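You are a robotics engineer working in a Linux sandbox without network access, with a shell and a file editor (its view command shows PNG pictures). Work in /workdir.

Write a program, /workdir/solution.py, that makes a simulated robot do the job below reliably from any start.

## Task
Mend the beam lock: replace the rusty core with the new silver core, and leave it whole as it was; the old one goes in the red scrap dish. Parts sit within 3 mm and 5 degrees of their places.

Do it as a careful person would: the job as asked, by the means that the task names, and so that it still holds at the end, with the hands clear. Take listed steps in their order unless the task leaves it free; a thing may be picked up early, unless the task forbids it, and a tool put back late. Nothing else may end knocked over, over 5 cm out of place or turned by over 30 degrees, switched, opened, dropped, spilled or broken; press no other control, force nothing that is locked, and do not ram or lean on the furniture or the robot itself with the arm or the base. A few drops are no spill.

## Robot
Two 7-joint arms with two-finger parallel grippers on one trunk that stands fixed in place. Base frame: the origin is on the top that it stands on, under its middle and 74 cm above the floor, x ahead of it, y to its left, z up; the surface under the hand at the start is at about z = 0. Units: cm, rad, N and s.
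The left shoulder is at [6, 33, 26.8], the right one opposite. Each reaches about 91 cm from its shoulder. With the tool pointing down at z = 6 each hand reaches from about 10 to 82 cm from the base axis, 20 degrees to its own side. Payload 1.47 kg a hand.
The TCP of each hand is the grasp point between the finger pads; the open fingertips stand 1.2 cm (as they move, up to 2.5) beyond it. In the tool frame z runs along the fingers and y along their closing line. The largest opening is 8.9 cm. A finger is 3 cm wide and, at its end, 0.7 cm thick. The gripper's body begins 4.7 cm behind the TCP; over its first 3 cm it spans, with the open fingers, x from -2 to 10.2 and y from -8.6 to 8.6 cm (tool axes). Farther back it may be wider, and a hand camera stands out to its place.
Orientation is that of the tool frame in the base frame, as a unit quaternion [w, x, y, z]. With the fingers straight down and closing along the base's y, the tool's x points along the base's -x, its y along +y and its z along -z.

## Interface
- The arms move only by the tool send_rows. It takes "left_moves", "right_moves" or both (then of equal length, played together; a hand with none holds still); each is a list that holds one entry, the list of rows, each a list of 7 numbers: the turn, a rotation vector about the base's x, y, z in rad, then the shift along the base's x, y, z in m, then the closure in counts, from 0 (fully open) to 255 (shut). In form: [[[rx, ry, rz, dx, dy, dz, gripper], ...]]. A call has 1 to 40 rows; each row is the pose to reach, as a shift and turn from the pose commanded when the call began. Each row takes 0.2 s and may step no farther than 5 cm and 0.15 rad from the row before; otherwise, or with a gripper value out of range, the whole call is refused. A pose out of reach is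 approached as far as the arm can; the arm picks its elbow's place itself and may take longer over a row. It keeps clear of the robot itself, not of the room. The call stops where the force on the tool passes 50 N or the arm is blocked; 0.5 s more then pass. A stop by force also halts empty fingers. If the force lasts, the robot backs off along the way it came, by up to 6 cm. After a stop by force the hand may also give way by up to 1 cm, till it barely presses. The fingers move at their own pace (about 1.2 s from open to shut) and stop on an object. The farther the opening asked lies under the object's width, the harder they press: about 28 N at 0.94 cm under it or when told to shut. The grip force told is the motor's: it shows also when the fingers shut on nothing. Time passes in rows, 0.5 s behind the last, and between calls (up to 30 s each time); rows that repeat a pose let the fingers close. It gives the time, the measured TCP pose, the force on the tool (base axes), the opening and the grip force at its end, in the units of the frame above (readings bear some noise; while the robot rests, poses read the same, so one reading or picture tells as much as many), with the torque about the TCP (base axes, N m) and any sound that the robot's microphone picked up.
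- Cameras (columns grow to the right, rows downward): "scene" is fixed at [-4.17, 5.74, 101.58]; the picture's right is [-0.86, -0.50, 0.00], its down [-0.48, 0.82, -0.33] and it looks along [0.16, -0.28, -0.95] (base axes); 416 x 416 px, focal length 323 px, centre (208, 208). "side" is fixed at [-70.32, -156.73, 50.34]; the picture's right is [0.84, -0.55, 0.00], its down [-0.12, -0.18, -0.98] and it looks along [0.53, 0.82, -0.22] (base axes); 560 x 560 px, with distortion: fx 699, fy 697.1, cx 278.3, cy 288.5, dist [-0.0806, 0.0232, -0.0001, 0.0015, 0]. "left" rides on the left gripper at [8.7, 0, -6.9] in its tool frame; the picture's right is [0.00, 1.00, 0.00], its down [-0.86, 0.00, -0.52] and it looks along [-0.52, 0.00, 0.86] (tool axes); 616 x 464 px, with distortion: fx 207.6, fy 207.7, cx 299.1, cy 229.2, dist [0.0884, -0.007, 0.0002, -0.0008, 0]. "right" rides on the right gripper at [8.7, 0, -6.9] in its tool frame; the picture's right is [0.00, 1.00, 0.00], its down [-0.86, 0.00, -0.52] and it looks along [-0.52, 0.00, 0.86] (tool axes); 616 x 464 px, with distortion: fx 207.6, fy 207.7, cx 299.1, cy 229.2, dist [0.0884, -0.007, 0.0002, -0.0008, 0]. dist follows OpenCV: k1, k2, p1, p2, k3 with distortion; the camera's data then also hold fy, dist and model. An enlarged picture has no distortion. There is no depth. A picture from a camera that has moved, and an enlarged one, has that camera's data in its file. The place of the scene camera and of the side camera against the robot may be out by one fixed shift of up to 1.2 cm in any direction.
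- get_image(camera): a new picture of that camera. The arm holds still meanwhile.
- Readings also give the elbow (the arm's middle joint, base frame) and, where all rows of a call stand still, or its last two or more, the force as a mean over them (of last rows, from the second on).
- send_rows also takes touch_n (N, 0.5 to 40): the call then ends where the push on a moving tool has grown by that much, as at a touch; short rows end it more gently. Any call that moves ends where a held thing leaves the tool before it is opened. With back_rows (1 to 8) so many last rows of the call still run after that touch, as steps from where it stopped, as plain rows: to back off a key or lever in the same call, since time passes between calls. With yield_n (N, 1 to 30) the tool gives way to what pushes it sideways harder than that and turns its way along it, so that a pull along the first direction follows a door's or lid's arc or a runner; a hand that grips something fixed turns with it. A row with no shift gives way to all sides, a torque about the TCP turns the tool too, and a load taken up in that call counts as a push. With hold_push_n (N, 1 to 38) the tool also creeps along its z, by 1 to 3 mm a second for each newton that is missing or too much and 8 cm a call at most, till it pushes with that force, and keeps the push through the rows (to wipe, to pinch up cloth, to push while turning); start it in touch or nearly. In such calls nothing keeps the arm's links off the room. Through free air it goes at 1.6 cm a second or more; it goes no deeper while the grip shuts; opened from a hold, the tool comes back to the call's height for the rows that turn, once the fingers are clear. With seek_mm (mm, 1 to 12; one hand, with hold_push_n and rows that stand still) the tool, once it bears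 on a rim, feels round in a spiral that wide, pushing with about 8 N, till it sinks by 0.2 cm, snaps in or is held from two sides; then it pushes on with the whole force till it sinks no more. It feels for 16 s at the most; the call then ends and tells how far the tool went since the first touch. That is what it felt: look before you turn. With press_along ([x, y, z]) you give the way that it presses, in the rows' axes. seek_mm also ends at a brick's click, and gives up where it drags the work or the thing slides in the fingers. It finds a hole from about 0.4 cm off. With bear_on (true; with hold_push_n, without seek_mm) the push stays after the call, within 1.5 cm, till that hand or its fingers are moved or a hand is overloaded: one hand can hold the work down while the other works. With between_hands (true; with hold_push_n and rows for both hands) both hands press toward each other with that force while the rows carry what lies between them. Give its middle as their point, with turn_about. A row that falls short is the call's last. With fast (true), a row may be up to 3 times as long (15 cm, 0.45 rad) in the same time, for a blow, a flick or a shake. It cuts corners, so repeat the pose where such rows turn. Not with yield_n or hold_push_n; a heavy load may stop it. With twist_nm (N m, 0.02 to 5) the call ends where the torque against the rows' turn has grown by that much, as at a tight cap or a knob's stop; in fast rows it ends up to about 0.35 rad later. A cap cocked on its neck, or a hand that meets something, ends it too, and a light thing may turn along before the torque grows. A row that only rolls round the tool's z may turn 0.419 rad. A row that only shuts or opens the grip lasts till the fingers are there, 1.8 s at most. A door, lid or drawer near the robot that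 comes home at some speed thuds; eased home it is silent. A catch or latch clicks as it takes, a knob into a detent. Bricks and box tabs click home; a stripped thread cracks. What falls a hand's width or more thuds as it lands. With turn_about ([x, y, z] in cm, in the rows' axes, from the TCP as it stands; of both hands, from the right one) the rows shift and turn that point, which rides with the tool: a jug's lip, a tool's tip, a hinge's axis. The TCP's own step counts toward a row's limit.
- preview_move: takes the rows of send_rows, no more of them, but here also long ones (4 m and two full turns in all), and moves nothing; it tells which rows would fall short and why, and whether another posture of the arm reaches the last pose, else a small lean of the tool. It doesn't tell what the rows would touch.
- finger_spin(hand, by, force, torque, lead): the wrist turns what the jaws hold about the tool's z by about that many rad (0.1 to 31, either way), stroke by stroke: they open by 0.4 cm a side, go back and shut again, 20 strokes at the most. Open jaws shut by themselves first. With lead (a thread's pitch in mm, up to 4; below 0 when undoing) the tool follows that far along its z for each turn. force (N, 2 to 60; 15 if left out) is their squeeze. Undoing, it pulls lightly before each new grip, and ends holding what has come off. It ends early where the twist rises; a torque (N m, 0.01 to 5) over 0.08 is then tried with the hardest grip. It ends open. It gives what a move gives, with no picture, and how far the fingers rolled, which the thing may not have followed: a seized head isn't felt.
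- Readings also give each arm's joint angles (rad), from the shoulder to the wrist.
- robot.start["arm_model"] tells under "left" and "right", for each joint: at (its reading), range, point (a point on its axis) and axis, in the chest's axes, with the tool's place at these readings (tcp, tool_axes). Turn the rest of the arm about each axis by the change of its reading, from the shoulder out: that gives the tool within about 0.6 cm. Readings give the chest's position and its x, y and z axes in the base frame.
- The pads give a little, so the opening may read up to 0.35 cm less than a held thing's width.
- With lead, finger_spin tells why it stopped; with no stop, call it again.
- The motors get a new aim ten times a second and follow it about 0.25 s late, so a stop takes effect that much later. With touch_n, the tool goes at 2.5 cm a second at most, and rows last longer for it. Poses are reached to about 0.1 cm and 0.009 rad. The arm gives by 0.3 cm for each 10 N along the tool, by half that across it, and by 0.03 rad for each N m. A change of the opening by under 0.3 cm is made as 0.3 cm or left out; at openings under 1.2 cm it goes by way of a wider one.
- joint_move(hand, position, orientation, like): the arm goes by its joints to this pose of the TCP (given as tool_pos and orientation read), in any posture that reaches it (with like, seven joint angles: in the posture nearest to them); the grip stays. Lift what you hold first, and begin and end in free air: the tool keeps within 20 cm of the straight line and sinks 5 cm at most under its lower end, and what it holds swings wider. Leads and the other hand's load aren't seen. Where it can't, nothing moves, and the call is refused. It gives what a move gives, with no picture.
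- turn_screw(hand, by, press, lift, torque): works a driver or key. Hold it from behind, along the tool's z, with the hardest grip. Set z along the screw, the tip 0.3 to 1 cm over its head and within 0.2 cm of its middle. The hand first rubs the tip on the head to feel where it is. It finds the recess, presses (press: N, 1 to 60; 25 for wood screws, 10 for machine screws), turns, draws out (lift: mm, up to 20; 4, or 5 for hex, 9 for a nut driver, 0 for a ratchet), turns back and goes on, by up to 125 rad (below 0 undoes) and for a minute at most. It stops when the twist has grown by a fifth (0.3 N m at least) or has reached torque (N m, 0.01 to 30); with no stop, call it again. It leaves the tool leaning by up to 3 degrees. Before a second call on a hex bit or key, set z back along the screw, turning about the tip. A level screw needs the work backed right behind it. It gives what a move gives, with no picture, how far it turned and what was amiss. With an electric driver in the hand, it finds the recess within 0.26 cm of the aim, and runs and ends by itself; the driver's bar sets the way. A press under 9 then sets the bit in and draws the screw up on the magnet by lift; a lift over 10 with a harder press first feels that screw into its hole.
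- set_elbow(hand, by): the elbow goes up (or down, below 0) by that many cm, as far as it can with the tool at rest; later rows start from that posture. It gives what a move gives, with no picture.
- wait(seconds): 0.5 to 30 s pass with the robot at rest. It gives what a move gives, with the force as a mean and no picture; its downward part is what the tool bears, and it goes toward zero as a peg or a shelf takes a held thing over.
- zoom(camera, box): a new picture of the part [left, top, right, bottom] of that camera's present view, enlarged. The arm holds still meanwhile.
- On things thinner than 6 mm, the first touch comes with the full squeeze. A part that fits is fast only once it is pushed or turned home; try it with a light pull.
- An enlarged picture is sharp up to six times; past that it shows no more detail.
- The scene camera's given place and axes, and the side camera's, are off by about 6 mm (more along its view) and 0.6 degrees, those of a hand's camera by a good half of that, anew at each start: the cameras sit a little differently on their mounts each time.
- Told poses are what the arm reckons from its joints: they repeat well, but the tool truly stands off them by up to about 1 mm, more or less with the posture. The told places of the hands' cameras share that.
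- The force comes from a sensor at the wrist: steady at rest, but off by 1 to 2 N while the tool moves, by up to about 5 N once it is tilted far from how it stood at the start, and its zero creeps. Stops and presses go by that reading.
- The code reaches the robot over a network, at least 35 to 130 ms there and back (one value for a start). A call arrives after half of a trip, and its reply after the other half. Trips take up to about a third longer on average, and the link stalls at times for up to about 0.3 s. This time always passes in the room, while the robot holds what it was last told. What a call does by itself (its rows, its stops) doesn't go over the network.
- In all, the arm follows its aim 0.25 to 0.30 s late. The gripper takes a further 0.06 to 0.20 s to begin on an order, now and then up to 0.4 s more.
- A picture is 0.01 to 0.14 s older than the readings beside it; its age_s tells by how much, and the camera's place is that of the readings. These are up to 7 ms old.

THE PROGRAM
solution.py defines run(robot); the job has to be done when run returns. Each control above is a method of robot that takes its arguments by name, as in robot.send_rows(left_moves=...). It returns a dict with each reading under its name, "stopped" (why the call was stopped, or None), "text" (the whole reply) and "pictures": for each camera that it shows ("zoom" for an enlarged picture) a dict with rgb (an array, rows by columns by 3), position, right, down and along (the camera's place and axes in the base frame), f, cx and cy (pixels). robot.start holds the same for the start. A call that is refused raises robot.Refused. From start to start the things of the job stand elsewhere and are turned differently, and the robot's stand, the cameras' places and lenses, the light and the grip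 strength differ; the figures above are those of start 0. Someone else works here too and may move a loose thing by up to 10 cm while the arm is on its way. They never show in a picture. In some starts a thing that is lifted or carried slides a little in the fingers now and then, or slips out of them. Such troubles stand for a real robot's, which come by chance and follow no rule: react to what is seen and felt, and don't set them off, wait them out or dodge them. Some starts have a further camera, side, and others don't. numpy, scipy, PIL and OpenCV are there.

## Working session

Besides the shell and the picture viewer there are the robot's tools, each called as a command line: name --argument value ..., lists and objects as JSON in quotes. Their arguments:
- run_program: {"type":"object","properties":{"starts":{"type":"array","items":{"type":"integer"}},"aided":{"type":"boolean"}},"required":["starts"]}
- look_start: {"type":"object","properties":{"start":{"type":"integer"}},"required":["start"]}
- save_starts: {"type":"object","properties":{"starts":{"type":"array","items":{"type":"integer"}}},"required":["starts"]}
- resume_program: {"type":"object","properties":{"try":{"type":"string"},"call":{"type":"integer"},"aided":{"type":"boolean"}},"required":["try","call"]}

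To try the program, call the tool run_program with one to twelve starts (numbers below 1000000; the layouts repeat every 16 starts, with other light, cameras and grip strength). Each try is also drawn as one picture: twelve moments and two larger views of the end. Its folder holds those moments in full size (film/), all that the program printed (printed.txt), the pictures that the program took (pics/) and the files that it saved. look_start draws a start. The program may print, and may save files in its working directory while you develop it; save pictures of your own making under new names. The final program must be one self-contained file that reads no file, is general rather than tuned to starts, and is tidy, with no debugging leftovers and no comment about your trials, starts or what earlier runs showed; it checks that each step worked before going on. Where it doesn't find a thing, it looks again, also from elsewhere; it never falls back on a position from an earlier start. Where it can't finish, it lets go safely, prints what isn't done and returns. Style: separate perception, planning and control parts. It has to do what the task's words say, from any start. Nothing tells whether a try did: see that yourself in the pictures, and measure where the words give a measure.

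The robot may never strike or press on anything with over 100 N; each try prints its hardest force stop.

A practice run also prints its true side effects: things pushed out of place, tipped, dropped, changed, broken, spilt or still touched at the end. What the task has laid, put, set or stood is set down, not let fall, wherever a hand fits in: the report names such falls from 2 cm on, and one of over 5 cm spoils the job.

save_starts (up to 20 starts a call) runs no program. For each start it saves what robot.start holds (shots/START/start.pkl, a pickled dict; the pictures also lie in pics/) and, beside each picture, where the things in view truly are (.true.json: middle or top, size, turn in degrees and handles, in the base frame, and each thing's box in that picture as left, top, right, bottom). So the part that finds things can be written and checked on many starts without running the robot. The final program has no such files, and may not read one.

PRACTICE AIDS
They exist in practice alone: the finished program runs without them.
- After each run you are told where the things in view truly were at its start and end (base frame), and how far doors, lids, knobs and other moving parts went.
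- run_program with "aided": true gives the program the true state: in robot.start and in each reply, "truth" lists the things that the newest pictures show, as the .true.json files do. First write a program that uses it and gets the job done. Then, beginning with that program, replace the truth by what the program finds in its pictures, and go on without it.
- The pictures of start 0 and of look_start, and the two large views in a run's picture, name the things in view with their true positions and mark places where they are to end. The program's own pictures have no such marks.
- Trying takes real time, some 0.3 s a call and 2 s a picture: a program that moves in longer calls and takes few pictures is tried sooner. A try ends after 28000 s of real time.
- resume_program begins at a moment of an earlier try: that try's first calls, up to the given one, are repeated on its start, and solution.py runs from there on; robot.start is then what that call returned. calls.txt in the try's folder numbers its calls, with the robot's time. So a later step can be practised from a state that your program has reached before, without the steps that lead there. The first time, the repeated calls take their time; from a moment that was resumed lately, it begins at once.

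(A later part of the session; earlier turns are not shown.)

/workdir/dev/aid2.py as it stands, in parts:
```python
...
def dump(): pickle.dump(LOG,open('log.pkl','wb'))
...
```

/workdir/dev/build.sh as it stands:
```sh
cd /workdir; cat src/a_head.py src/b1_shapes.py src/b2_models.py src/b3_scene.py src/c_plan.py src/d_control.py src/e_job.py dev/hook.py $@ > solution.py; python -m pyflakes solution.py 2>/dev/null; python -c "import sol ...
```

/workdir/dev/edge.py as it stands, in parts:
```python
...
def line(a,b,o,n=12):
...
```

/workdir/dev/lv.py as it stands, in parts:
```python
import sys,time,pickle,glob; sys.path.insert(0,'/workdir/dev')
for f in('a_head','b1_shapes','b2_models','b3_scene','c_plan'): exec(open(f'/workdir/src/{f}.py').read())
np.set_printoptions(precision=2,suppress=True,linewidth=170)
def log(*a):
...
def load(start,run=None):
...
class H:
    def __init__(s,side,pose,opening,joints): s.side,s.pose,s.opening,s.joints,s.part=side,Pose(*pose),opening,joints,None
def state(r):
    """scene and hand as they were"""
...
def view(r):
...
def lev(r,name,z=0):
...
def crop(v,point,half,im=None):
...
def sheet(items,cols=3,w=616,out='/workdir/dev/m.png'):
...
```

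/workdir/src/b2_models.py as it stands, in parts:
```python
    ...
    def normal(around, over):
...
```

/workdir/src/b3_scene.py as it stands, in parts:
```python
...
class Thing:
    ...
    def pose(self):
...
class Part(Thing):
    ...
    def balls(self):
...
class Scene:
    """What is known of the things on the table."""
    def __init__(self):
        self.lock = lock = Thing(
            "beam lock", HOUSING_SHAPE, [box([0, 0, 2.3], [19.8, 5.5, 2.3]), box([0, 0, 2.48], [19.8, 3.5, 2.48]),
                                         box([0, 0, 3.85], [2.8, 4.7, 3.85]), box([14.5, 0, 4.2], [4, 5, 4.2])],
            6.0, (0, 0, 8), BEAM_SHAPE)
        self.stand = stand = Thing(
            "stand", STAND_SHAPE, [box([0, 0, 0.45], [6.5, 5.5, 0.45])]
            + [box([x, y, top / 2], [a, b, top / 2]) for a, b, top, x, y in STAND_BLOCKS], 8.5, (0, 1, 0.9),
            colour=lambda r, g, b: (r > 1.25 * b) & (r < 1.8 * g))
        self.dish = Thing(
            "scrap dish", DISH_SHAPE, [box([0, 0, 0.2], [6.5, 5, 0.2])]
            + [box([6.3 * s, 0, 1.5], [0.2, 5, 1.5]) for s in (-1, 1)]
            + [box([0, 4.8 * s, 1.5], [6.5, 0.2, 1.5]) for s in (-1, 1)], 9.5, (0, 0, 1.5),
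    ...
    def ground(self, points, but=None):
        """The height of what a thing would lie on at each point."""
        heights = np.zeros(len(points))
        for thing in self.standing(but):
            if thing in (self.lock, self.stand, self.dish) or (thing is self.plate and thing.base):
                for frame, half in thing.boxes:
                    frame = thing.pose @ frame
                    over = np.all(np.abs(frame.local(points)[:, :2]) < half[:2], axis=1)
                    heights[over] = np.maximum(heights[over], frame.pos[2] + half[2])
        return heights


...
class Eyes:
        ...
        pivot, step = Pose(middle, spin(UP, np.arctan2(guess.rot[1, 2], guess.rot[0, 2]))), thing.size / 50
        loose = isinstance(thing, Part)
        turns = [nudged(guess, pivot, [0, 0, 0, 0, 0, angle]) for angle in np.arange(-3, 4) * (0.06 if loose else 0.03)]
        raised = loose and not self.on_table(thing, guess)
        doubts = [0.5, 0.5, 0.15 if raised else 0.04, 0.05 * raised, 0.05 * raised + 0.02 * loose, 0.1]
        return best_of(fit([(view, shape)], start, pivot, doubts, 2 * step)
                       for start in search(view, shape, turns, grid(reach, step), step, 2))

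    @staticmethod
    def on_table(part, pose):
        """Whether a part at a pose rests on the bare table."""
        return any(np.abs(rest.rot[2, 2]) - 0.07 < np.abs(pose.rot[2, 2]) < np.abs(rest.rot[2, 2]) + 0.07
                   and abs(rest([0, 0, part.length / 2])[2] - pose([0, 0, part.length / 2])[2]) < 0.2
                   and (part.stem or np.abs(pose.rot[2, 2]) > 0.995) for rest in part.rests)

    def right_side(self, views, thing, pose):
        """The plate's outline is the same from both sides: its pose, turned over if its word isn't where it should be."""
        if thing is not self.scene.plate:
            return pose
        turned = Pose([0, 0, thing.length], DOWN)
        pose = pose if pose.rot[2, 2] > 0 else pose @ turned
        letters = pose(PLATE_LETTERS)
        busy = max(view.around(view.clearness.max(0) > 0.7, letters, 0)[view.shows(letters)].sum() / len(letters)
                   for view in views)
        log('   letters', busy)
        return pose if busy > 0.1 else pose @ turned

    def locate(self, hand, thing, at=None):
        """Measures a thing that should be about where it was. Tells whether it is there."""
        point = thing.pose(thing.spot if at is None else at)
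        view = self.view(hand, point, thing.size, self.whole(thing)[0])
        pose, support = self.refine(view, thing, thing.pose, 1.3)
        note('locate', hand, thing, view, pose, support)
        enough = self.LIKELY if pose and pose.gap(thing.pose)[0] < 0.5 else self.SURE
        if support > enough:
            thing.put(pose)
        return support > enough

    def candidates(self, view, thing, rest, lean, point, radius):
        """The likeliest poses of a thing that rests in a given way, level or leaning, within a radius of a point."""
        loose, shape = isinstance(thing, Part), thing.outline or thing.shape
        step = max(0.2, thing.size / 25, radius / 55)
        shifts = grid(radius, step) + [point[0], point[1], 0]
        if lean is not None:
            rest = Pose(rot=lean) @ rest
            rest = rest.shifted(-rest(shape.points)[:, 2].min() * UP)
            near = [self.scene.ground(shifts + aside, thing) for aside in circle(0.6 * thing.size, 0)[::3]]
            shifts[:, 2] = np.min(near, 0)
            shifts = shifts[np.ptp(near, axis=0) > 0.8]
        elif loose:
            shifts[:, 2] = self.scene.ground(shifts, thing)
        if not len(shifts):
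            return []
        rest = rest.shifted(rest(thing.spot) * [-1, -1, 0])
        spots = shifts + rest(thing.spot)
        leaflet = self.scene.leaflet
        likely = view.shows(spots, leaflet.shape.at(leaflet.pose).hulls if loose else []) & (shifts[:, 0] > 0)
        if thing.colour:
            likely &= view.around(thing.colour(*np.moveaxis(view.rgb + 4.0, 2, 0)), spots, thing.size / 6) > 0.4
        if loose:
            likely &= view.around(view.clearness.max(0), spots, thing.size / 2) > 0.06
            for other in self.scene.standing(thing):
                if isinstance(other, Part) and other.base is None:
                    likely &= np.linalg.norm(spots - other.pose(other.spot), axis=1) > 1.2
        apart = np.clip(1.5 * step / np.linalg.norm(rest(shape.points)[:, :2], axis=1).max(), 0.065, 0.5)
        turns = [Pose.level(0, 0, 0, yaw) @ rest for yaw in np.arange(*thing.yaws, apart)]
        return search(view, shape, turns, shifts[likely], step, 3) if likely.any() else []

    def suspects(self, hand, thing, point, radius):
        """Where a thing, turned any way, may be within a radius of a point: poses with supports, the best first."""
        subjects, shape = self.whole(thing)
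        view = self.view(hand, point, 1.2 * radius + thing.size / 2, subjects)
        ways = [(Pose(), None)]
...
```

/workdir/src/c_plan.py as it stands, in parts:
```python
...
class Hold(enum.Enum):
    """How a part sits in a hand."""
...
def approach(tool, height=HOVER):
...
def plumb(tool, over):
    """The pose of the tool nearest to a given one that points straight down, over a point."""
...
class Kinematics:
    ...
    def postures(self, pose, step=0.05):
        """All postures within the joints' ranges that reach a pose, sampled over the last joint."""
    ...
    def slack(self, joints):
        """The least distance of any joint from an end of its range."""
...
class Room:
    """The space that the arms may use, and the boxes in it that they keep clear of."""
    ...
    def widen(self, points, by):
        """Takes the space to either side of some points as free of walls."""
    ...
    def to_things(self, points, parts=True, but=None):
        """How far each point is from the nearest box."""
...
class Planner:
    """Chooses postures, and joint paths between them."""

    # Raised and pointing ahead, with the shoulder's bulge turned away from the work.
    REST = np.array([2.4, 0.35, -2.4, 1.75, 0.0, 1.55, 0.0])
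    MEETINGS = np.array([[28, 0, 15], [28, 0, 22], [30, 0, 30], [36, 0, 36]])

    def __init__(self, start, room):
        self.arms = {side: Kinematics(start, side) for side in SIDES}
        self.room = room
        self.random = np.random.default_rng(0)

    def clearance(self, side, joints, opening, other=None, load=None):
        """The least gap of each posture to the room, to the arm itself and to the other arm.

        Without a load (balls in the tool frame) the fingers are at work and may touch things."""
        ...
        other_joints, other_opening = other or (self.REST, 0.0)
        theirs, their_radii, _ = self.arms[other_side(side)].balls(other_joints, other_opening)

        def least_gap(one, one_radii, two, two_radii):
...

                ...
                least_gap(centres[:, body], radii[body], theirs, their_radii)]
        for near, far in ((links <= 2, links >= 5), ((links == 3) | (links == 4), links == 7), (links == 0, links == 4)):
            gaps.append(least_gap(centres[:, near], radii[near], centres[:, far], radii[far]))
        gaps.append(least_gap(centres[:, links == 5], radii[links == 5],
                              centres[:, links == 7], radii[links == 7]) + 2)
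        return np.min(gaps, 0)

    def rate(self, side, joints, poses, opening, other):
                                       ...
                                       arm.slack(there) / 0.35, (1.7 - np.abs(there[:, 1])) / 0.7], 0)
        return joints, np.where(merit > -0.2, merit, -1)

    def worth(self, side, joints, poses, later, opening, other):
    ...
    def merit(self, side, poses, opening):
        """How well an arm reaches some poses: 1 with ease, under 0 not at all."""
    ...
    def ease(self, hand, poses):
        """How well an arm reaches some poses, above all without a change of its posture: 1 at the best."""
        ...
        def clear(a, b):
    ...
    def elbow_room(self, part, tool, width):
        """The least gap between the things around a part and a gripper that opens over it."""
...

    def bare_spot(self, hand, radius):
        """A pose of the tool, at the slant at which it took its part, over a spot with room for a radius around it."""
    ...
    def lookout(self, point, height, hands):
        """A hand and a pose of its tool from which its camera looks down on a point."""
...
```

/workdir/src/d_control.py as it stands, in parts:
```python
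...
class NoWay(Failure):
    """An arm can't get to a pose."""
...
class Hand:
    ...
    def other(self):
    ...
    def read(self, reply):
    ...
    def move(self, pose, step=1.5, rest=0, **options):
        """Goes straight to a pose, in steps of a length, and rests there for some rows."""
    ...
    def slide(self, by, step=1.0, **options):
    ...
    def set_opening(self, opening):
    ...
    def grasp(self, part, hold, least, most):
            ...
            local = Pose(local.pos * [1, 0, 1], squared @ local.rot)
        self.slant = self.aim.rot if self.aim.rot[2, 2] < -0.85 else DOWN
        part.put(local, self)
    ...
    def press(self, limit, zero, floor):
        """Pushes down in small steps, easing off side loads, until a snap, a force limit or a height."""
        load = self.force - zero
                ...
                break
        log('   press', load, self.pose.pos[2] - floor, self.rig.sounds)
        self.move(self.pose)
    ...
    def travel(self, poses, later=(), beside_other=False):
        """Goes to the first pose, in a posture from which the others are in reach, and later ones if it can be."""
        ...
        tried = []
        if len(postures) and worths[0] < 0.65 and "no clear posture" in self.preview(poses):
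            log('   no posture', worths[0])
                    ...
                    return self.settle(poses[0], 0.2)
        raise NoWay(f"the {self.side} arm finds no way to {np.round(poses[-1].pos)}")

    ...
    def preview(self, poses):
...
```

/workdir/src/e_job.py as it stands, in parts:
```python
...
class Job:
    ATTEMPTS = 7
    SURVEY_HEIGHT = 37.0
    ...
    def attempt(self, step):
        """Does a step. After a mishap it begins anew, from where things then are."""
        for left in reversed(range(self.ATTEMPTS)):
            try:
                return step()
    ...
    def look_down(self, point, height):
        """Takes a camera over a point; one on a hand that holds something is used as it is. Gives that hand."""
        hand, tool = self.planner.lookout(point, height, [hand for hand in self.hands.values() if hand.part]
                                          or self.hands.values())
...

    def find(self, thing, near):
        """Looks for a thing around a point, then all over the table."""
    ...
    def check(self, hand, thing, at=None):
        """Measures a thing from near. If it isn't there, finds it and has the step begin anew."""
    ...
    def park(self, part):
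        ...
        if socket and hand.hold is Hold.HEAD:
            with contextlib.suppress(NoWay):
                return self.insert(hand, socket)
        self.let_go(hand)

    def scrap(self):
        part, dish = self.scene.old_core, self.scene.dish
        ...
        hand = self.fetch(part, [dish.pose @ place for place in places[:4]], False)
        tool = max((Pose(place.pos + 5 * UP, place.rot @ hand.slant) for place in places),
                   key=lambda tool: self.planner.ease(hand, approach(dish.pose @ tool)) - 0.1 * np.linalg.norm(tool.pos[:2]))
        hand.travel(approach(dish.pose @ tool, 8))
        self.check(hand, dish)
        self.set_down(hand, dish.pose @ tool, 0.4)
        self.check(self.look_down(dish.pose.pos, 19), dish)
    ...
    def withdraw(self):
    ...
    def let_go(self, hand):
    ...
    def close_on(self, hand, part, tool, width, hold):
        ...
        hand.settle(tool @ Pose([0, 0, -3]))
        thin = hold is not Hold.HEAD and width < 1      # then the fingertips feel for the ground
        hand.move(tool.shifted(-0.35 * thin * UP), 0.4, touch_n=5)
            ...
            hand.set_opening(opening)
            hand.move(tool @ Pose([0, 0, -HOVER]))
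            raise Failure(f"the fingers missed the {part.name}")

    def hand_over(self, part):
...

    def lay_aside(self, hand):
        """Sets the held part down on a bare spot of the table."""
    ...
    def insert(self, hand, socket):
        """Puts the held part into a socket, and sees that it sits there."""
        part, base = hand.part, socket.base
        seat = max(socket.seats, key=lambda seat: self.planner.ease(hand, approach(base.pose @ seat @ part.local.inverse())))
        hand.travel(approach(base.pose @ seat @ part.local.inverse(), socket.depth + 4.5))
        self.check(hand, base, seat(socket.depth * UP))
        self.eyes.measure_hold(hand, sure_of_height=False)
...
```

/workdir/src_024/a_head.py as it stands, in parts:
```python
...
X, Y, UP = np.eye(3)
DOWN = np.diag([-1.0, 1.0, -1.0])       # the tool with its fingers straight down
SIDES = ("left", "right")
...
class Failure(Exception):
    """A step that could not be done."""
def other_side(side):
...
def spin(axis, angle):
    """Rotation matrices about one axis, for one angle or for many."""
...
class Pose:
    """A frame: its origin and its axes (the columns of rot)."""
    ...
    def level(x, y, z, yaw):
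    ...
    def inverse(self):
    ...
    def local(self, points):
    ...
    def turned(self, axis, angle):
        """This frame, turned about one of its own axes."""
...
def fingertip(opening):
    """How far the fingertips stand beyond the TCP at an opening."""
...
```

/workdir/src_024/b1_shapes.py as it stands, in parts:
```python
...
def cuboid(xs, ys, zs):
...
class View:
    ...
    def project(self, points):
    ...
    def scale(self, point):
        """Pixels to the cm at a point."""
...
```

```bash
cd /workdir; cat > dev/probe.py <<'E'

def steps(self):
    def go():
        for h in self.hands.values():
            self.room.widen(h.arm.balls(h.joints,h.opening)[0],5)
            if h.pose.pos[2]<37: h.slide((37-h.pose.pos[2])*UP,3)
        self.room.widen([0,0,0],75)
        self.withdraw()
        for h in self.hands.values(): h.set_opening(2.5)
        rng=np.random.default_rng(1); out=[]
        for k in range(700):
            h=self.hands[SIDES[k%2]]; col=self.hands[SIDES[k//2%2]].arm.shoulder
            a=rng.uniform(-1.9,1.9); d=rng.uniform(6,22); p=col*[1,1,0]+d*np.array([np.cos(a),np.sin(a),0])+rng.choice([2.7,8.7,17])*UP
            if k%5==0: p=np.array([rng.uniform(4,16),rng.uniform(-14,14),rng.choice([2.7,8.7,14])])
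            lean=rng.choice([0,0,0.45,0.7]); b=a+rng.normal(0,0.6) if k%5 else rng.normal(0,.6)
            rot=spin(np.array([-np.sin(b),np.cos(b),0]),lean)@spin(UP,rng.uniform(0,6.28))@DOWN
            t=h.preview([Pose(p,rot)]); out.append((h.side,p,rot,t,h.other.joints))
        pickle.dump(out,open('probe.pkl','wb'))
    return [('probe',go)]
Job.steps=steps
E
sh dev/build.sh dev/probe.py
```

```text
(no output)
```

run_program --starts '[6]' --aided true

```text
start 6: the program ran to its end; ended at 115 s after 713 calls; force stops 0; side effects: none; picture: runs/030_start6/film.png
truly, at the start (base frame, cm): carrier beam middle [14.5, -4.4, 4.2], turned -96.0 degrees; new silver core middle [28.3, 28.3, 0.8], turned -41.0 degrees; retaining plate middle [14.5, -4.4, 8.1], turned -96.0 degrees; ring pin middle [17.3, -4.7, 8.5], turned -96.0 degrees; blue key middle [14.5, -4.4, 8.8], turned -96.0 degrees; scrap dish top [18.4, -35.0, 0.4], turned -100.0 degrees; beam lock leaflet middle [42.6, -7.1, 13.3], turned -93.0 degrees; core stand middle [21.4, 27.9, 1.2], turned -99.0 degrees; red scrap dish middle [18.4, -35.0, 1.5], turned -100.0 degrees
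truly, at the end (base frame, cm): carrier beam middle [14.5, -4.4, 4.2], turned -96.0 degrees; new silver core middle [28.3, 28.3, 0.8], turned -41.0 degrees; retaining plate middle [14.5, -4.4, 8.1], turned -96.0 degrees; ring pin middle [17.3, -4.7, 8.5], turned -96.0 degrees; blue key middle [14.5, -4.4, 8.8], turned -96.0 degrees; scrap dish top [18.4, -35.0, 0.4], turned -100.0 degrees; beam lock leaflet middle [42.6, -7.1, 13.3], turned -93.0 degrees
The new core is in the lock, the lock is whole again, and the rusty core is in the scrap dish.
 cpu 2
```

```bash
cd /workdir/dev; cat > pr.py <<'E'
from lv import *
import re,collections
D=pickle.load(open('/workdir/runs/030_start6/probe.pkl','rb'))
c=collections.Counter(re.sub(r'-?[\d.]+','#',t[t.find('preview'):] if 'preview' in t else t)[-330:].replace('left','S').replace('right','S') for _,_,_,t,_ in D)
for k,v in c.most_common(8): print(v,repr(k),'\n')
E
python pr.py
```

```text
188 'every row is in reach' 

148 'S hand would fall short: row # (row #: joint #, # at its end (# is at the shoulder); short by # cm and # rad; another posture of the arm reaches the last pose)' 

94 "S hand would fall short: row # (row #: the arm would meet the robot's body; short by # cm and # rad; no clear posture reaches the last pose from here)" 

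43 'S hand would fall short: row # (row #: joint #, # at its end (# is at the shoulder); short by # cm and # rad; no clear posture reaches the last pose from here)' 

42 "S hand would fall short: row # (row #: the arm would meet the robot's body; short by # cm and # rad; another posture of the arm reaches the last pose)" 

40 'S hand would fall short: row # (row #: the arm would meet the other arm; short by # cm and # rad; no clear posture reaches the last pose from here)' 

38 'S hand would fall short: row # (row #: the arm is stretched; short by # cm and # rad; no clear posture reaches the last pose from here)' 

36 "S hand would fall short: row # (row #: the arm would meet the robot's body; short by # cm and # rad; no clear posture reaches the last pose from here; it does with the tool turned by [#, #, #] rad about the base axes)" 
```

```bash
cd /workdir/dev; cat > pr.py <<'E'
from lv import *
D=pickle.load(open('/workdir/runs/030_start6/probe.pkl','rb'))
s=pickle.load(open('/workdir/shots/6/start.pkl','rb')); sc=Scene(); sc.leaflet.put(Pose([65,0,0],spin(UP,-1.57))); room=Room(sc); room.widen([0,0,0],75); P=Planner(s,room)
R=[]
for side,p,rot,t,oj in D:
    pose=Pose(p,rot); arm=P.arms[side]; J=arm.postures(pose,0.1); ok='no clear' not in t
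    m=P.merit(side,[pose],2.5); F=np.zeros((0,8))
    if len(J):
        c,r,l=arm.balls(J,2.5); tc,tr,tl=P.arms[other_side(side)].balls(oj,2.5)
        def g(a,ra,b,rb): return (np.linalg.norm(a[:,:,None]-b[:,None],axis=-1)-ra[:,None]-rb).min((1,2))
        F=np.c_[g(c[:,l<=0],r[l<=0],c[:,l>=5],r[l>=5]),g(c[:,(l==1)|(l==2)],r[(l==1)|(l==2)],c[:,l>=5],r[l>=5]),g(c[:,l>1],r[l>1],tc[:,tl==0],tr[tl==0]),g(c[:,l>1],r[l>1],tc[:,tl>0],tr[tl>0]),(room.to_things(c[:,l>1])-r[l>1]).min(1),arm.slack(J),g(c[:,(l==3)|(l==4)],r[(l==3)|(l==4)],c[:,l==7],r[l==7]),g(c[:,l==5],r[l==5],c[:,l==7],r[l==7])]
    R.append((side,p,rot,ok,m,F,J))
pickle.dump(R,open('/tmp/R.pkl','wb'))
for name,sel in [('own',lambda s,p:abs(p[1])>14.1 and (p[1]>0)==(s=='left')),('other',lambda s,p:abs(p[1])>14.1 and (p[1]>0)!=(s=='left')),('mast',lambda s,p:abs(p[1])<14.1)]:
    print(name)
    for lo,hi in [(-2,-.2),(-.2,0),(0,.2),(.2,.4),(.4,.6),(.6,.8),(.8,2)]:
        a=[r[3] for r in R if sel(r[0],r[1]) and lo<=r[4]<hi]; print('  ',lo,hi,sum(a),'/',len(a))
E
python pr.py
```

```text
own
   -2 -0.2 1 / 43
   -0.2 0 0 / 23
   0 0.2 5 / 30
   0.2 0.4 17 / 28
   0.4 0.6 25 / 27
   0.6 0.8 19 / 19
   0.8 2 96 / 96
other
   -2 -0.2 1 / 161
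   -0.2 0 2 / 7
   0 0.2 2 / 11
   0.2 0.4 9 / 21
   0.4 0.6 15 / 16
   0.6 0.8 18 / 18
   0.8 2 33 / 34
mast
   -2 -0.2 22 / 38
   -0.2 0 3 / 4
   0 0.2 5 / 5
   0.2 0.4 10 / 10
   0.4 0.6 14 / 14
   0.6 0.8 11 / 11
   0.8 2 84 / 84
```

```bash
cd /workdir/dev; cat > pr2.py <<'E'
import pickle,numpy as np,itertools
from scipy.optimize import minimize
R=[r for r in pickle.load(open('/tmp/R.pkl','rb')) if len(r[5])]
def score(off):
    return np.array([ (np.min(np.c_[r[5][:,[0,1,2,3,6,7]]-off[:6], (r[5][:,5]-off[6])*14],1)).max() for r in R])
ok=np.array([r[3] for r in R])
def loss(off): s=score(off); return np.mean(np.log1p(np.exp(-2.5*np.where(ok,s,-s).clip(-3,3))))
o=np.array([0,0,0,0,0,-2,0.]); print(loss(o),((score(o)>0)!=ok).sum())
for it in range(4):
  for k in range(7):
    c=[o+np.eye(7)[k]*d*(0.05 if k==6 else 1) for d in (0,-1,-.5,-.25,.25,.5,1)]; o=min(c,key=loss)
print(o,loss(o),((score(o)>0)&~ok).sum(),((score(o)<=0)&ok).sum())
E
python pr2.py
```

```text
0.562219791622087 84
[ 1.5     1.25    2.      1.25    0.     -2.      0.1625] 0.36566805967254695 32 13
```

```bash
cd /workdir/dev; sed -n 30,70p lv.py | cut -c1-220; cat > bx.py <<'E'
from lv import *
def drawbox(im,v,pose,half,col):
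    C=cuboid(*[(-h,h) for h in half]); P=v.project(pose(C))
    for i in range(8):
        for j in range(i):
            if (np.abs(C[i]-C[j])>1e-6).sum()==1: cv2.line(im,tuple(int(x) for x in P[i]),tuple(int(x) for x in P[j]),col,1)
L=load(196,28)
for i,r in enumerate(L):
    if i<16 or 40<i: print(i,r['side'],r['point'],r['radius'],np.round(r['camera'][0],1),[n['name'] for n in r['notes']][:1])
E
python bx.py
```

```text
        seen=s.cam.local(point); want=min(308*seen[2]/radius,1246); best=None
        for r in s.pool:
            px=seen[:2]/seen[2]*r['f']+r['centre']; m=min(px.min(),*([616,464]-px))/r['f']*seen[2]
            k=(min(m/radius,0.4),-abs(np.log(r['f']/want)))
            if best is None or k>best[0]: best=(k,r,px)
        _,r,px=best; p=picture(r); z=want/r['f']
        if z>1.25:
            o=np.clip(px*z-[308,232],0,np.array([616,464])*(z-1))
            p=dict(rgb=cv2.warpAffine(p['rgb'],np.array([[z,0,-o[0]],[0,z,-o[1]]]),(616,464),flags=cv2.INTER_CUBIC),f=want,cx=p['cx']*z-o[0],cy=p['cy']*z-o[1])
        return p,hand.pose
def view(r):
    e=Replay([r],0); e.picture=lambda *a:(picture(r),e.hand.pose)
    return e.view(e.hand,r['point'],r['radius'],[e.by[n] for n in r['subjects']])
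def lev(r,name,z=0):
    t=r['truth'][NAMES[name]]; return Pose.level(*t['centre'][:2],z,np.radians(t['yaw']))
def draw(v,shape,im=None,col=(255,0,0),n=3000):
    im=v.rgb.copy() if im is None else im
    for x in v.project(v.edges(shape,n,2)[0]): im[int(round(x[1])),int(round(x[0]))]=col
    return im
def shape_of(n):
    sc=Scene(); t=next(t for t in sc.things if t.name==n['name'])
    return sum((p.shape.at(p.seat) for p in sc.things if p.name in n['fitted']),t.shape)
def crop(v,point,half,im=None):
    im=v.rgb if im is None else im; c=v.project(point); z=232/(half*v.scale(point))
    return cv2.warpAffine(im,np.array([[z,0,308-z*c[0]],[0,z,232-z*c[1]]]),(616,464),flags=cv2.INTER_CUBIC)
def sheet(items,cols=3,w=616,out='/workdir/dev/m.png'):
    ims=[]
    for t,im in items:
        im=cv2.resize(im,(w,int(w*464/616)),interpolation=cv2.INTER_AREA if w<im.shape[1] else cv2.INTER_CUBIC).copy(); cv2.putText(im,t,(4,14),0,0.5,(255,255,0),1); ims.append(im)
    while len(ims)%cols: ims.append(np.zeros_like(ims[0]))
    cv2.imwrite(out,np.vstack([np.hstack(ims[i:i+cols]) for i in range(0,len(ims),cols)])[...,::-1])
def pic(L,i,over=True):
    r=L[i]; v=view(r); ns=[n for n in r['notes'] if n['pose'] is not None]
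    if not(ns and over): return str(i),v.rgb
    n=max(ns,key=lambda n:n['support'])
    return f"{i} {n['tag']} {n['name']} {n['support']:.2f}",draw(v,shape_of(n).at(Pose(*n['pose'])))
if __name__=='__main__':
    items=[]
    for a in sys.argv[1:]:
        if a.endswith(':'): s=a[:-1]; L=load(s)
        else: t,im=pic(L,int(a.rstrip('n')),not a.endswith('n')); items.append((s+':'+t,im))
0 right [ 25 -12   0] 36.6 [ 16.7 -12.   43.7] []
1 right [13.8  -2.84  8.  ] 8.399999999999999 [ 16.7 -12.   43.7] ['beam lock']
2 right [ 25 -12   0] 45.6 [ 16.7 -12.   43.7] []
3 right [36.52 -3.36  4.  ] 33.599999999999994 [ 16.7 -12.   43.7] ['leaflet']
4 right [ 25 -12   0] 37.85 [ 16.7 -12.   43.7] []
5 right [  9.73 -34.91   0.9 ] 11.899999999999999 [ 16.7 -12.   43.7] []
6 right [  8.2  -36.95   0.9 ] 11.899999999999999 [ 16.7 -12.   43.7] []
7 right [  8.71 -35.42   0.9 ] 11.899999999999999 [ 16.7 -12.   43.7] []
8 right [ 25 -12   0] 38.35 [ 16.7 -12.   43.7] []
9 right [ 18.38 -34.4    1.5 ] 13.299999999999999 [ 16.7 -12.   43.7] ['scrap dish']
10 left [25 12  0] 37.85 [16.5 11.8 43.9] []
11 left [21.95 28.8   0.9 ] 11.899999999999999 [16.5 11.8 43.9] ['stand']
12 left [20.79 28.73  0.  ] 15.899999999999999 [21.  20.3 32.9] []
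13 left [23.85 26.98  1.95] 4.199999999999999 [21.  20.3 32.9] ['new core']
14 left [24.55 26.78  2.  ] 4.5 [24.7 18.3 23.9] ['new core']
15 left [24.55 26.78  2.  ] 4.5 [33.1 26.4 23.9] ['new core']
41 right [13.57 -2.77  7.99] 6.0 [ 5.2 -3.4 23.3] ['beam lock']
42 left [ 15.77 -16.94   0.  ] 15.899999999999999 [  7.3 -17.2  32.9] []
43 left [ 12.93 -15.2    9.39] 4.199999999999999 [  7.3 -17.2  32.9] ['rusty core']
44 left [ 20.35 -28.72   2.4 ] 4.199999999999999 [  7.3 -17.2  32.9] ['rusty core']
45 left [ 13.93 -14.76   6.56] 4.5 [  5.4 -15.   26.5] ['rusty core']
46 left [ 13.93 -14.76   6.56] 4.5 [ 13.6 -23.3  26.4] ['rusty core']
```

```bash
cd /workdir/dev; cat > bx.py <<'E'
from lv import *
def drawbox(im,c,pose,half,col):
    C=cuboid(*[(-h,h) for h in half]); P=c(pose(C))
    for i in range(8):
        for j in range(i):
            if (np.abs(C[i]-C[j])>1e-6).sum()==1: cv2.line(im,tuple(int(x) for x in P[i]),tuple(int(x) for x in P[j]),col,1)
items=[]
for st,i in [(196,0),(196,42),(193,0),(195,0)]:
    L=load(st,28); r=L[i]; v=view(r); sc=Scene(); lock=lev(L[-1],'beam lock') if st!=193 else lev(L[8],'beam lock')
    if st==193:
        r=next(r for r in L if r['side']=='left'); v=view(r)
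    pt=lock([9,0,5]); half=12; im=crop(v,pt,half); z=232/(half*v.scale(pt)); c=lambda P:(v.project(P)-v.project(pt))*z+[308,232]
    for f,h in sc.lock.boxes[2:]: drawbox(im,c,lock@f,h,(255,0,0))
    items.append((f'{st}:{i}',im))
sheet(items,2)
E
python bx.py
```

```text
(no output)
```

View /workdir/dev/m.png

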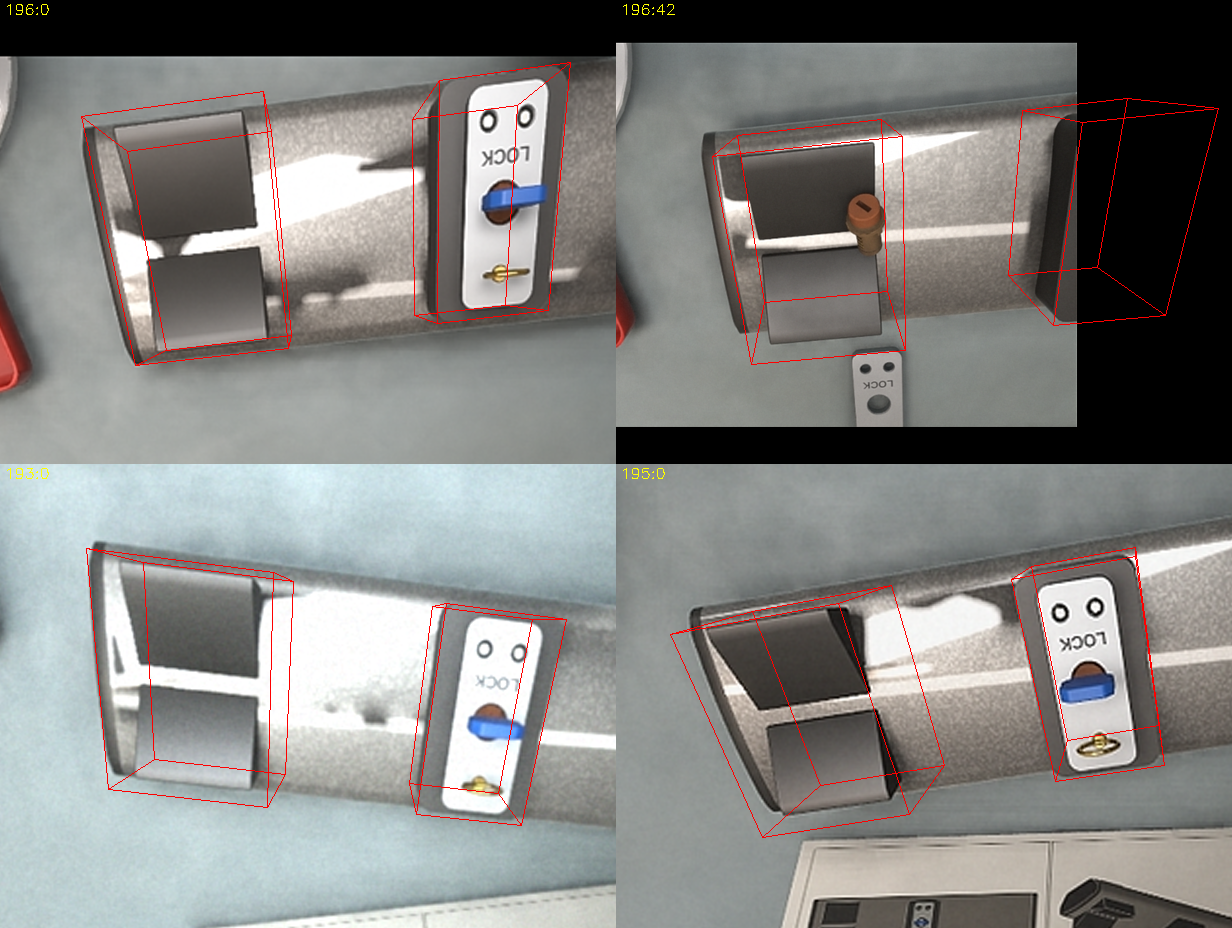

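```bash
cd /workdir/dev; cat > bx2.py <<'E'
from lv import *
from scipy.optimize import least_squares
obs={(196,0):[(115,127),(243,111),(146,238),(256,226),(146,260),(260,247),(154,349),(265,336)],
(196,42):[(126,158),(258,143),(144,238),None,(146,254),(261,247),(153,343),(265,334)],
(193,0):[(120,99),(253,114),(141,199),(257,212),(143,221),(257,233),(134,312),(251,324)],
(195,0):[(91,164),(214,146),(144,245),(252,228),(153,263),(262,247),(163,349),(275,333)]}
C=[]
for (st,i),o in obs.items():
    L=load(st,28); r=L[i]; lock=lev(L[-1],'beam lock') if st!=193 else lev(L[8],'beam lock')
    if st==193: r=next(r for r in L if r['side']=='left')
    v=view(r); pt=lock([9,0,5]); z=232/(12*v.scale(pt)); C.append((lambda P,v=v,pt=pt,z=z,lock=lock:(v.project(lock(P))-v.project(pt))*z+[308,232],o))
for k in range(8):
    s=least_squares(lambda p:np.concatenate([c(p)-o[k] for c,o in C if o[k]]),[14,0,6]); print(s.x,np.abs(s.fun).max())
E
python bx2.py
```

```text
[17.44 -4.75  7.18] 4.041692764794675
[11.55 -4.73  7.  ] 1.0578086992989313
[17.4  -0.65  5.36] 2.1869842452568093
[11.68 -0.61  5.09] 1.911751609863984
[17.54  0.33  4.98] 1.9456338003311373
[11.52  0.36  5.34] 1.5169168284026284
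[17.56  4.33  7.44] 3.2017520335286918
[11.62  4.4   7.23] 2.2074388931671933
```

```bash
cd /workdir; cat > dev/ed.py <<'E'
def sub(f,a,b,n=1):
    f='/workdir/src/'+f+'.py' if '/' not in f else f
    s=open(f).read(); assert s.count(a)>=1,(f,a); open(f,'w').write(s.replace(a,b) if n==0 else s.replace(a,b,n))
def between(f,a,b,new):
    f='/workdir/src/'+f+'.py' if '/' not in f else f
    s=open(f).read(); i=s.index(a); j=s.index(b,i); open(f,'w').write(s[:i]+new+s[j:])
E
cd dev; python - <<'E'
from ed import *
f='b3_scene'
sub(f,"""                                         box([0, 0, 3.85], [2.8, 4.7, 3.85]), box([14.5, 0, 4.2], [4, 5, 4.2])],
            6.0""","""                                         box([0, 0, 3.85], [2.8, 4.7, 3.85])]
            + [box([0, 0, -0.6], [3.1, 2.3, 0.6], Pose([14.5, 2.5 * s, 6.2], spin(X, 0.46 * s))) for s in (-1, 1)],
            6.0""")
between(f,"                    frame = thing.pose @ frame\n","        return heights","""                    top = thing.pose @ frame @ Pose(half[2] * UP)
                    on_top = points - np.outer(top.local(points)[:, 2] / top.rot[2, 2], UP)
                    over = np.all(np.abs(top.local(on_top)[:, :2]) < half[:2], axis=1)
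                    heights[over] = np.maximum(heights[over], on_top[over, 2])
""")
f='c_plan'
sub(f,"""        self.random = np.random.default_rng(0)
""","""        self.random = np.random.default_rng(0)
        self.dead_ends = []     # (side, pose) that an arm has failed to get to
        self.misses = []        # poses at which the fingers have failed to get hold of a part
""")
sub(f,"theirs, their_radii, _ = self.arms[other_side(side)].balls(other_joints, other_opening)\n",
"""theirs, their_radii, their_links = self.arms[other_side(side)].balls(other_joints, other_opening)
        their_radii = their_radii + self.TRUNK_MARGIN * (their_links <= 2)
""")
sub(f,"""        for near, far in ((links <= 2, links >= 5), ((links == 3) | (links == 4), links == 7), (links == 0, links == 4)):
            gaps.append(least_gap(centres[:, near], radii[near], centres[:, far], radii[far]))
        gaps.append(least_gap(centres[:, links == 5], radii[links == 5],
                              centres[:, links == 7], radii[links == 7]) + 2)
""","""        for near, far, margin in ((links <= 2, links >= 5, self.TRUNK_MARGIN), (links == 0, links == 4, 0),
                                  ((links == 3) | (links == 4), links == 7, 0), (links == 5, links == 7, -2)):
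            gaps.append(least_gap(centres[:, near], radii[near], centres[:, far], radii[far]) - margin)
""")
sub(f,"    MEETINGS = ","    TRUNK_MARGIN = 1.5      # the robot keeps its hands this far from its columns and shoulders\n    MEETINGS = ")
sub(f,"""        return joints, np.where(merit > -0.2, merit, -1)
""","""        for distance, angle in (poses[0].gap(pose) for one, pose in self.dead_ends if one == side and poses):
            if distance < 9:
                merit = np.minimum(merit, 0.5) - (0.35 if angle < 0.3 else 0.2)
        return joints, np.where(merit > -0.2, merit, -1)
""")
between(f,"    @staticmethod\n    def loose_grips(part):","    def bare_spot(",'''    @staticmethod
    def loose_grips(part):
        """Ways to take a part that lies about: the tool's pose, the width, and the kind of hold that it gives."""
        points, axis = part.pose((part.outline or part.shape).points), part.pose.rot[:, 2 if part.stem else 1]
        on_end = part.round and abs(axis[2]) > 0.95
        for turn in np.arange(0, 3, np.pi / (4 if on_end else 2)):
            frame = Pose.level(*part.pose.pos[:2], 0, np.arctan2(axis[1], axis[0]) + turn)
            lengths, _, heights = frame.local(points).T
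            ways = [(along, lean, 2.0, Hold.BODY) for along in np.arange(lengths.min() - 0.2, lengths.max() + 0.7, 0.5)
                    for lean in (0, -0.45, 0.45, -0.8, 0.8)]
            if on_end and part.upside_down:
                ways += [(0, 0, part.stem[0] - 0.2, Hold.END)]
            elif not turn and part.stem and abs(axis[2]) < 0.3:
                ways += [(part.stem[0] - back, 0, 2.0, Hold.END) for back in (1.5, 1.8, 2.1)]
            elif not turn and not part.stem and part.upside_down:
                ways += [(along, 0, 2.0, Hold.END) for along in (-3.6, 3.6)]
            for (along, lean, depth, hold), half_turn, higher in itertools.product(ways, (0, np.pi), (0, 0.3)):
                near = heights[np.abs(lengths - along) < 1.6]
                height = max(heights.min() + 0.1, near.min() - 0.2, near.max() - depth) + higher
                tips = (frame @ Pose([along, 0, height], spin(UP, half_turn) @ DOWN).turned(Y, lean)
                        @ Pose([1.3 * np.sign(lean), 0, 0]))
                x, y, z = tips.local(points).T
                # The pads have to cover the widest part of what lies between and beside them.
                covered, beside = y[(np.abs(x) < 1.1) & (z < -0.15)], y[(np.abs(x) < 1.8) & (z < 0.1)]
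                if hold is Hold.END and not higher:
                    width = part.stem[1] if part.stem else part.width
                    yield tips @ Pose([0, 0, -fingertip(width)]), width, hold
                elif hold is Hold.BODY and len(covered) and np.ptp(beside) - 0.12 < np.ptp(covered) < FULL_OPENING - 0.4:
                    width = np.ptp(covered)
                    yield tips @ Pose([0, covered.min() + width / 2, -fingertip(width)]), width, hold

    def loose_grip(self, part, to_hand_over):
        """The hand and the grip that have room at a lying part; if it can be, one that lets the other hand take it."""
        best, middle = {}, part.pose([0, 0, part.length / 2])
        for tool, width, hold in self.loose_grips(part):
            room = self.elbow_room(part, tool, width)
            missed = sum(old.gap(tool)[0] < 1 and abs(old.rot[:, 1] @ tool.rot[:, 1]) > 0.9 for old in self.misses)
            rank = (min(room, 0.3) + 2 * min(room, 0) - 0.7 * missed - 2 * (1 + tool.rot[2, 2]) - 0.03 * width
                    - 0.04 * np.linalg.norm((tool.pos - middle)[:2]) - 0.05 * (tool.pos - middle)[2]
                    - 0.1 * (tool.rot[:, 0] @ part.pose.rot[:, 2] > 0.5)
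                    + (hold is Hold.END and room > 0.1) * (1 if to_hand_over else 0.4))
            kind = (hold, *tool.rot.round(2).flat)
            if room > -0.8 and rank > best.get(kind, [-np.inf])[0]:
                best[kind] = (rank, tool, width, hold)
        options = []
        for rank, tool, width, hold in sorted(best.values(), key=lambda entry: -entry[0]):
            if options and rank + 1.0 < max(entry[0] for entry in options):
                break
            for side in SIDES:
                merit = self.merit(side, approach(tool), width + SPARE_OPENING)
                if merit > -0.15:
                    options.append((rank + 4 * min(merit, 0.25) + 0.05 * merit, side, tool, width, hold))
        if not options:
            raise Failure(f"no hand gets at the {part.name}")
        return max(options, key=lambda entry: entry[0])[1:]

''')
f='d_control'
sub(f,"self.slant = self.aim.rot if self.aim.rot[2, 2] < -0.85 else DOWN","self.slant = (plumb(self.aim, self.aim.pos) if hold is Hold.HEAD else self.aim).rot")
between(f,'        """Pushes down in small steps','        log(\'   press\'','''        """Pushes down in small steps, easing off side loads, until a force limit or a height.

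        What has snapped in is pushed on to its stop, with less force."""
        load = self.force - zero
        for _ in range(45):
            snapped = self.rig.snapped
            if self.pose.pos[2] < floor:
                break
            self.slide([0.02 * load[0], 0.02 * load[1], -0.1])
            load = self.force - zero
            if load[2] > (min(limit, 11) if snapped else limit):
                break
''')
sub(f,"""        raise NoWay(f"the""","""        planner.dead_ends.append((self.side, poses[-1]))
        raise NoWay(f"the""")
sub(f,"worths[0] < 0.65 and","worths[0] < 0.6 and")
f='e_job'
between(f,"    POKES = ","\n    def __init__","""    POKES = 0.14 * np.array([[0, 0], [0, 0], [1, 0], [-1, 0], [0, 1], [0, -1], [2, 0], [-2, 0], [1, 1], [-1, -1],
                             [1, -1], [-1, 1], [3, 0], [-3, 0], [0, 2], [0, -2]])
""")
sub(f,"ATTEMPTS = 7","ATTEMPTS = 12")
sub(f,"""        for left in reversed(range(self.ATTEMPTS)):
""","""        self.planner.dead_ends.clear()
        for left in reversed(range(self.ATTEMPTS)):
""")
between(f,"        hand, tool = self.planner.lookout(","    def find(",'''        for left in (2, 1, 0):
            hand, tool = self.planner.lookout(point, height, [hand for hand in self.hands.values() if hand.part]
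                                              or self.hands.values())
            if not hand.part:
                hand.set_opening(7.5)
            with contextlib.suppress(NoWay if left else ()):
                hand.travel([tool])
                return hand

''')
sub(f,"""            with contextlib.suppress(NoWay):
                return self.insert(hand, socket)
        self.let_go(hand)
""","""            self.insert(hand, socket)
        else:
            self.lay_aside(hand)
""")
between(f,"        tool = max((Pose(place.pos + 5 * UP","        self.check(hand, dish)\n","""        tools = [Pose(place.pos + 5 * UP, place.rot @ hand.slant) for place in places]
        tool = tools[self.carry(hand, [dish.pose @ tool for tool in tools], 8)]
""")
sub(f,"""        seat = max(socket.seats, key=lambda seat: self.planner.ease(hand, approach(base.pose @ seat @ part.local.inverse())))
        hand.travel(approach(base.pose @ seat @ part.local.inverse(), socket.depth + 4.5))
""","""        seat = socket.seats[self.carry(hand, [base.pose @ seat @ part.local.inverse() for seat in socket.seats],
                                       socket.depth + 4.5)]
""")
sub(f,"""    def lay_aside(self, hand):""",'''    def carry(self, hand, tools, height):
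        """Takes the held part to a height over one of some poses, the first ones rather than the last. Gives its index.

        If the arm gets to none, the part is laid aside, where the other hand can take it."""
        for _ in range(3):
            best = np.argmax([self.planner.ease(hand, approach(tool)) - 0.1 * np.linalg.norm(tool.pos - tools[0].pos)
                              for tool in tools])
            with contextlib.suppress(NoWay):
                hand.travel(approach(tools[best], height))
                return best
        part = hand.part
        self.lay_aside(hand)
        raise Failure(f"the {hand.side} arm can't take the {part.name} to its place")

    def lay_aside(self, hand):''')
sub(f,"thin = hold is not Hold.HEAD and width < 1 ","thin = hold is not Hold.HEAD and part.width < 1 ")
sub(f,"""            hand.move(tool @ Pose([0, 0, -HOVER]))
""","""            hand.move(tool @ Pose([0, 0, -HOVER]))
            self.planner.misses.append(tool)
""")
E
grep -n "DROP\|rusty" ../runs/028_start194/log.txt | head; grep -n -B3 -A8 "not where\|beam lock 0.[0-4]" ../runs/028_start193/log.txt | cut -c1-140 | head -40
cat > lg2.py <<'E'
from lv import *
def planner_at(start,run,i):
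    L=load(start,run); r=L[i]; sc,hand,by=state(r); s=pickle.load(open(f'/workdir/shots/{start%16}/start.pkl','rb'))
    room=Room(sc); room.widen(sc.lock.pose.pos,60); return L,sc,by,Planner(s,room)
def try_grip(start,run,i,name,ho):
    L,sc,by,P=planner_at(start,run,i); part=by[name]
    n=max([n for n in L[i]['notes'] if n['name']==name],key=lambda n:n['support']); part.put(Pose(*n['pose']))
    for k in range(3):
        t=time.time()
        try: side,tool,w,h=P.loose_grip(part,ho)
        except Failure as e: print(e); break
        print(start,name,part.pose.pos,side,part.pose.local(tool.pos),tool.rot[:,2],round(w,2),h.name,'room',round(P.elbow_room(part,tool,w),2),'merit',round(P.merit(side,approach(tool),w+1),2),round(time.time()-t,1)); P.misses.append(tool)
if __name__=='__main__':
    try_grip(196,28,46,'rusty core',False); try_grip(195,28,53,'ring pin',True)
    L=load(193,28); i=max(k for k,r in enumerate(L) if any(n['name']=='rusty core' and n['support']>.6 for n in r['notes'])); try_grip(193,28,i,'rusty core',False)
E
python lg2.py
```

```text
74:put the rusty core in the scrap dish
81:  pulled rusty core right [-0.1 -0.1 -0.4] pop
82:DROP rusty core [19.37, -43.46, 16.41]
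84:  TROUBLE the rusty core left the fingers
86:   [28] discover 0.89  r rusty core 0.81 err [-0.02  0.   -0.01] yaw 90.3 tilt 80.9/80
87:   [28] discover 0.65  r rusty core 0.42 err [-0.23 -0.12 -0.04] yaw -92.9 tilt 79.6/80
88:   [28] discover 0.55  r rusty core 0.55 err [-0.08  0.05 -0.03] yaw 95.0 tilt 81.6/80
90:   [29] locate r rusty core 0.77 err [-0.02 -0.02  0.02] yaw 90.4 tilt 81.6/80
96:  set down rusty core [ 0.01 -0.01  0.28]
97:   [32] discover 0.82  r rusty core 0.82 err [ 0.06 -0.05  0.14] yaw 90.1 tilt 79.6/80
73-   rows left the tool []
74-  TROUBLE the plate left the fingers
75-   glided left 4 [-0.   -0.01 -0.   -0.    0.   -0.   -0.01]
76:   [30] locate l beam lock 0.47 err [-0.02 -0.02] yaw 0.2 tilt 0.0/0
77-   [31] seat l plate 0.93 err [-0.1  -0.02  0.14] yaw 0.0 tilt 1.0/0
78-   glided left 3 [-0.   -0.    0.    0.    0.   -0.   -0.01]
79-   [32] locate l beam lock 0.85 err [-0.   -0.02] yaw 0.2 tilt 0.0/0
80-   closing [0.04 0.01 0.01] None
81-  pulled plate left [ 0.   0.1 -0.9] 
82-   glided left 15 [-0.02 -0.09  0.1  -0.01 -0.09  0.08  0.04]
83-  bare 0.0 33
84-   STOP 186 send_rows stopped in row 18 (left hand): the force on the tool changed by as much as was asked; the commanded pose now lies o
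196 rusty core [ 15.27 -14.5    5.42] left [1.33 1.18 2.64] [ 0.  0. -1.] 1.9 BODY room 0.52 merit 1.0 0.1
196 rusty core [ 15.27 -14.5    5.42] left [1.06 0.94 3.62] [ 0.  0. -1.] 1.9 BODY room 0.35 merit 1.0 0.1
196 rusty core [ 15.27 -14.5    5.42] left [0.61 0.54 4.42] [ 0.  0. -1.] 1.89 BODY room -0.1 merit 1.0 0.1
195 ring pin [27.98 17.51  0.59] left [ 0.    2.22 -0.52] [ 0.  0. -1.] 0.22 BODY room -0.03 merit 1.0 0.1
195 ring pin [27.98 17.51  0.59] left [0.   2.61 1.04] [-0.19 -0.39 -0.9 ] 0.11 BODY room -0.03 merit 0.89 0.1
195 ring pin [27.98 17.51  0.59] left [ 0.    2.22 -0.52] [ 0.  0. -1.] 0.22 BODY room -0.03 merit 1.0 0.1
193 rusty core [ 16.06 -29.08   3.21] left [-0.01 -0.07 -1.14] [-0.43  0.   -0.9 ] 1.22 BODY room 2.08 merit 0.55 0.3
193 rusty core [ 16.06 -29.08   3.21] left [-0.06 -0.04 -1.14] [-0.31 -0.31 -0.9 ] 1.22 BODY room 2.08 merit 0.53 0.3
193 rusty core [ 16.06 -29.08   3.21] left [-0.18 -1.06 -0.84] [-0.43  0.   -0.9 ] 1.22 BODY room 1.78 merit 0.75 0.4
```

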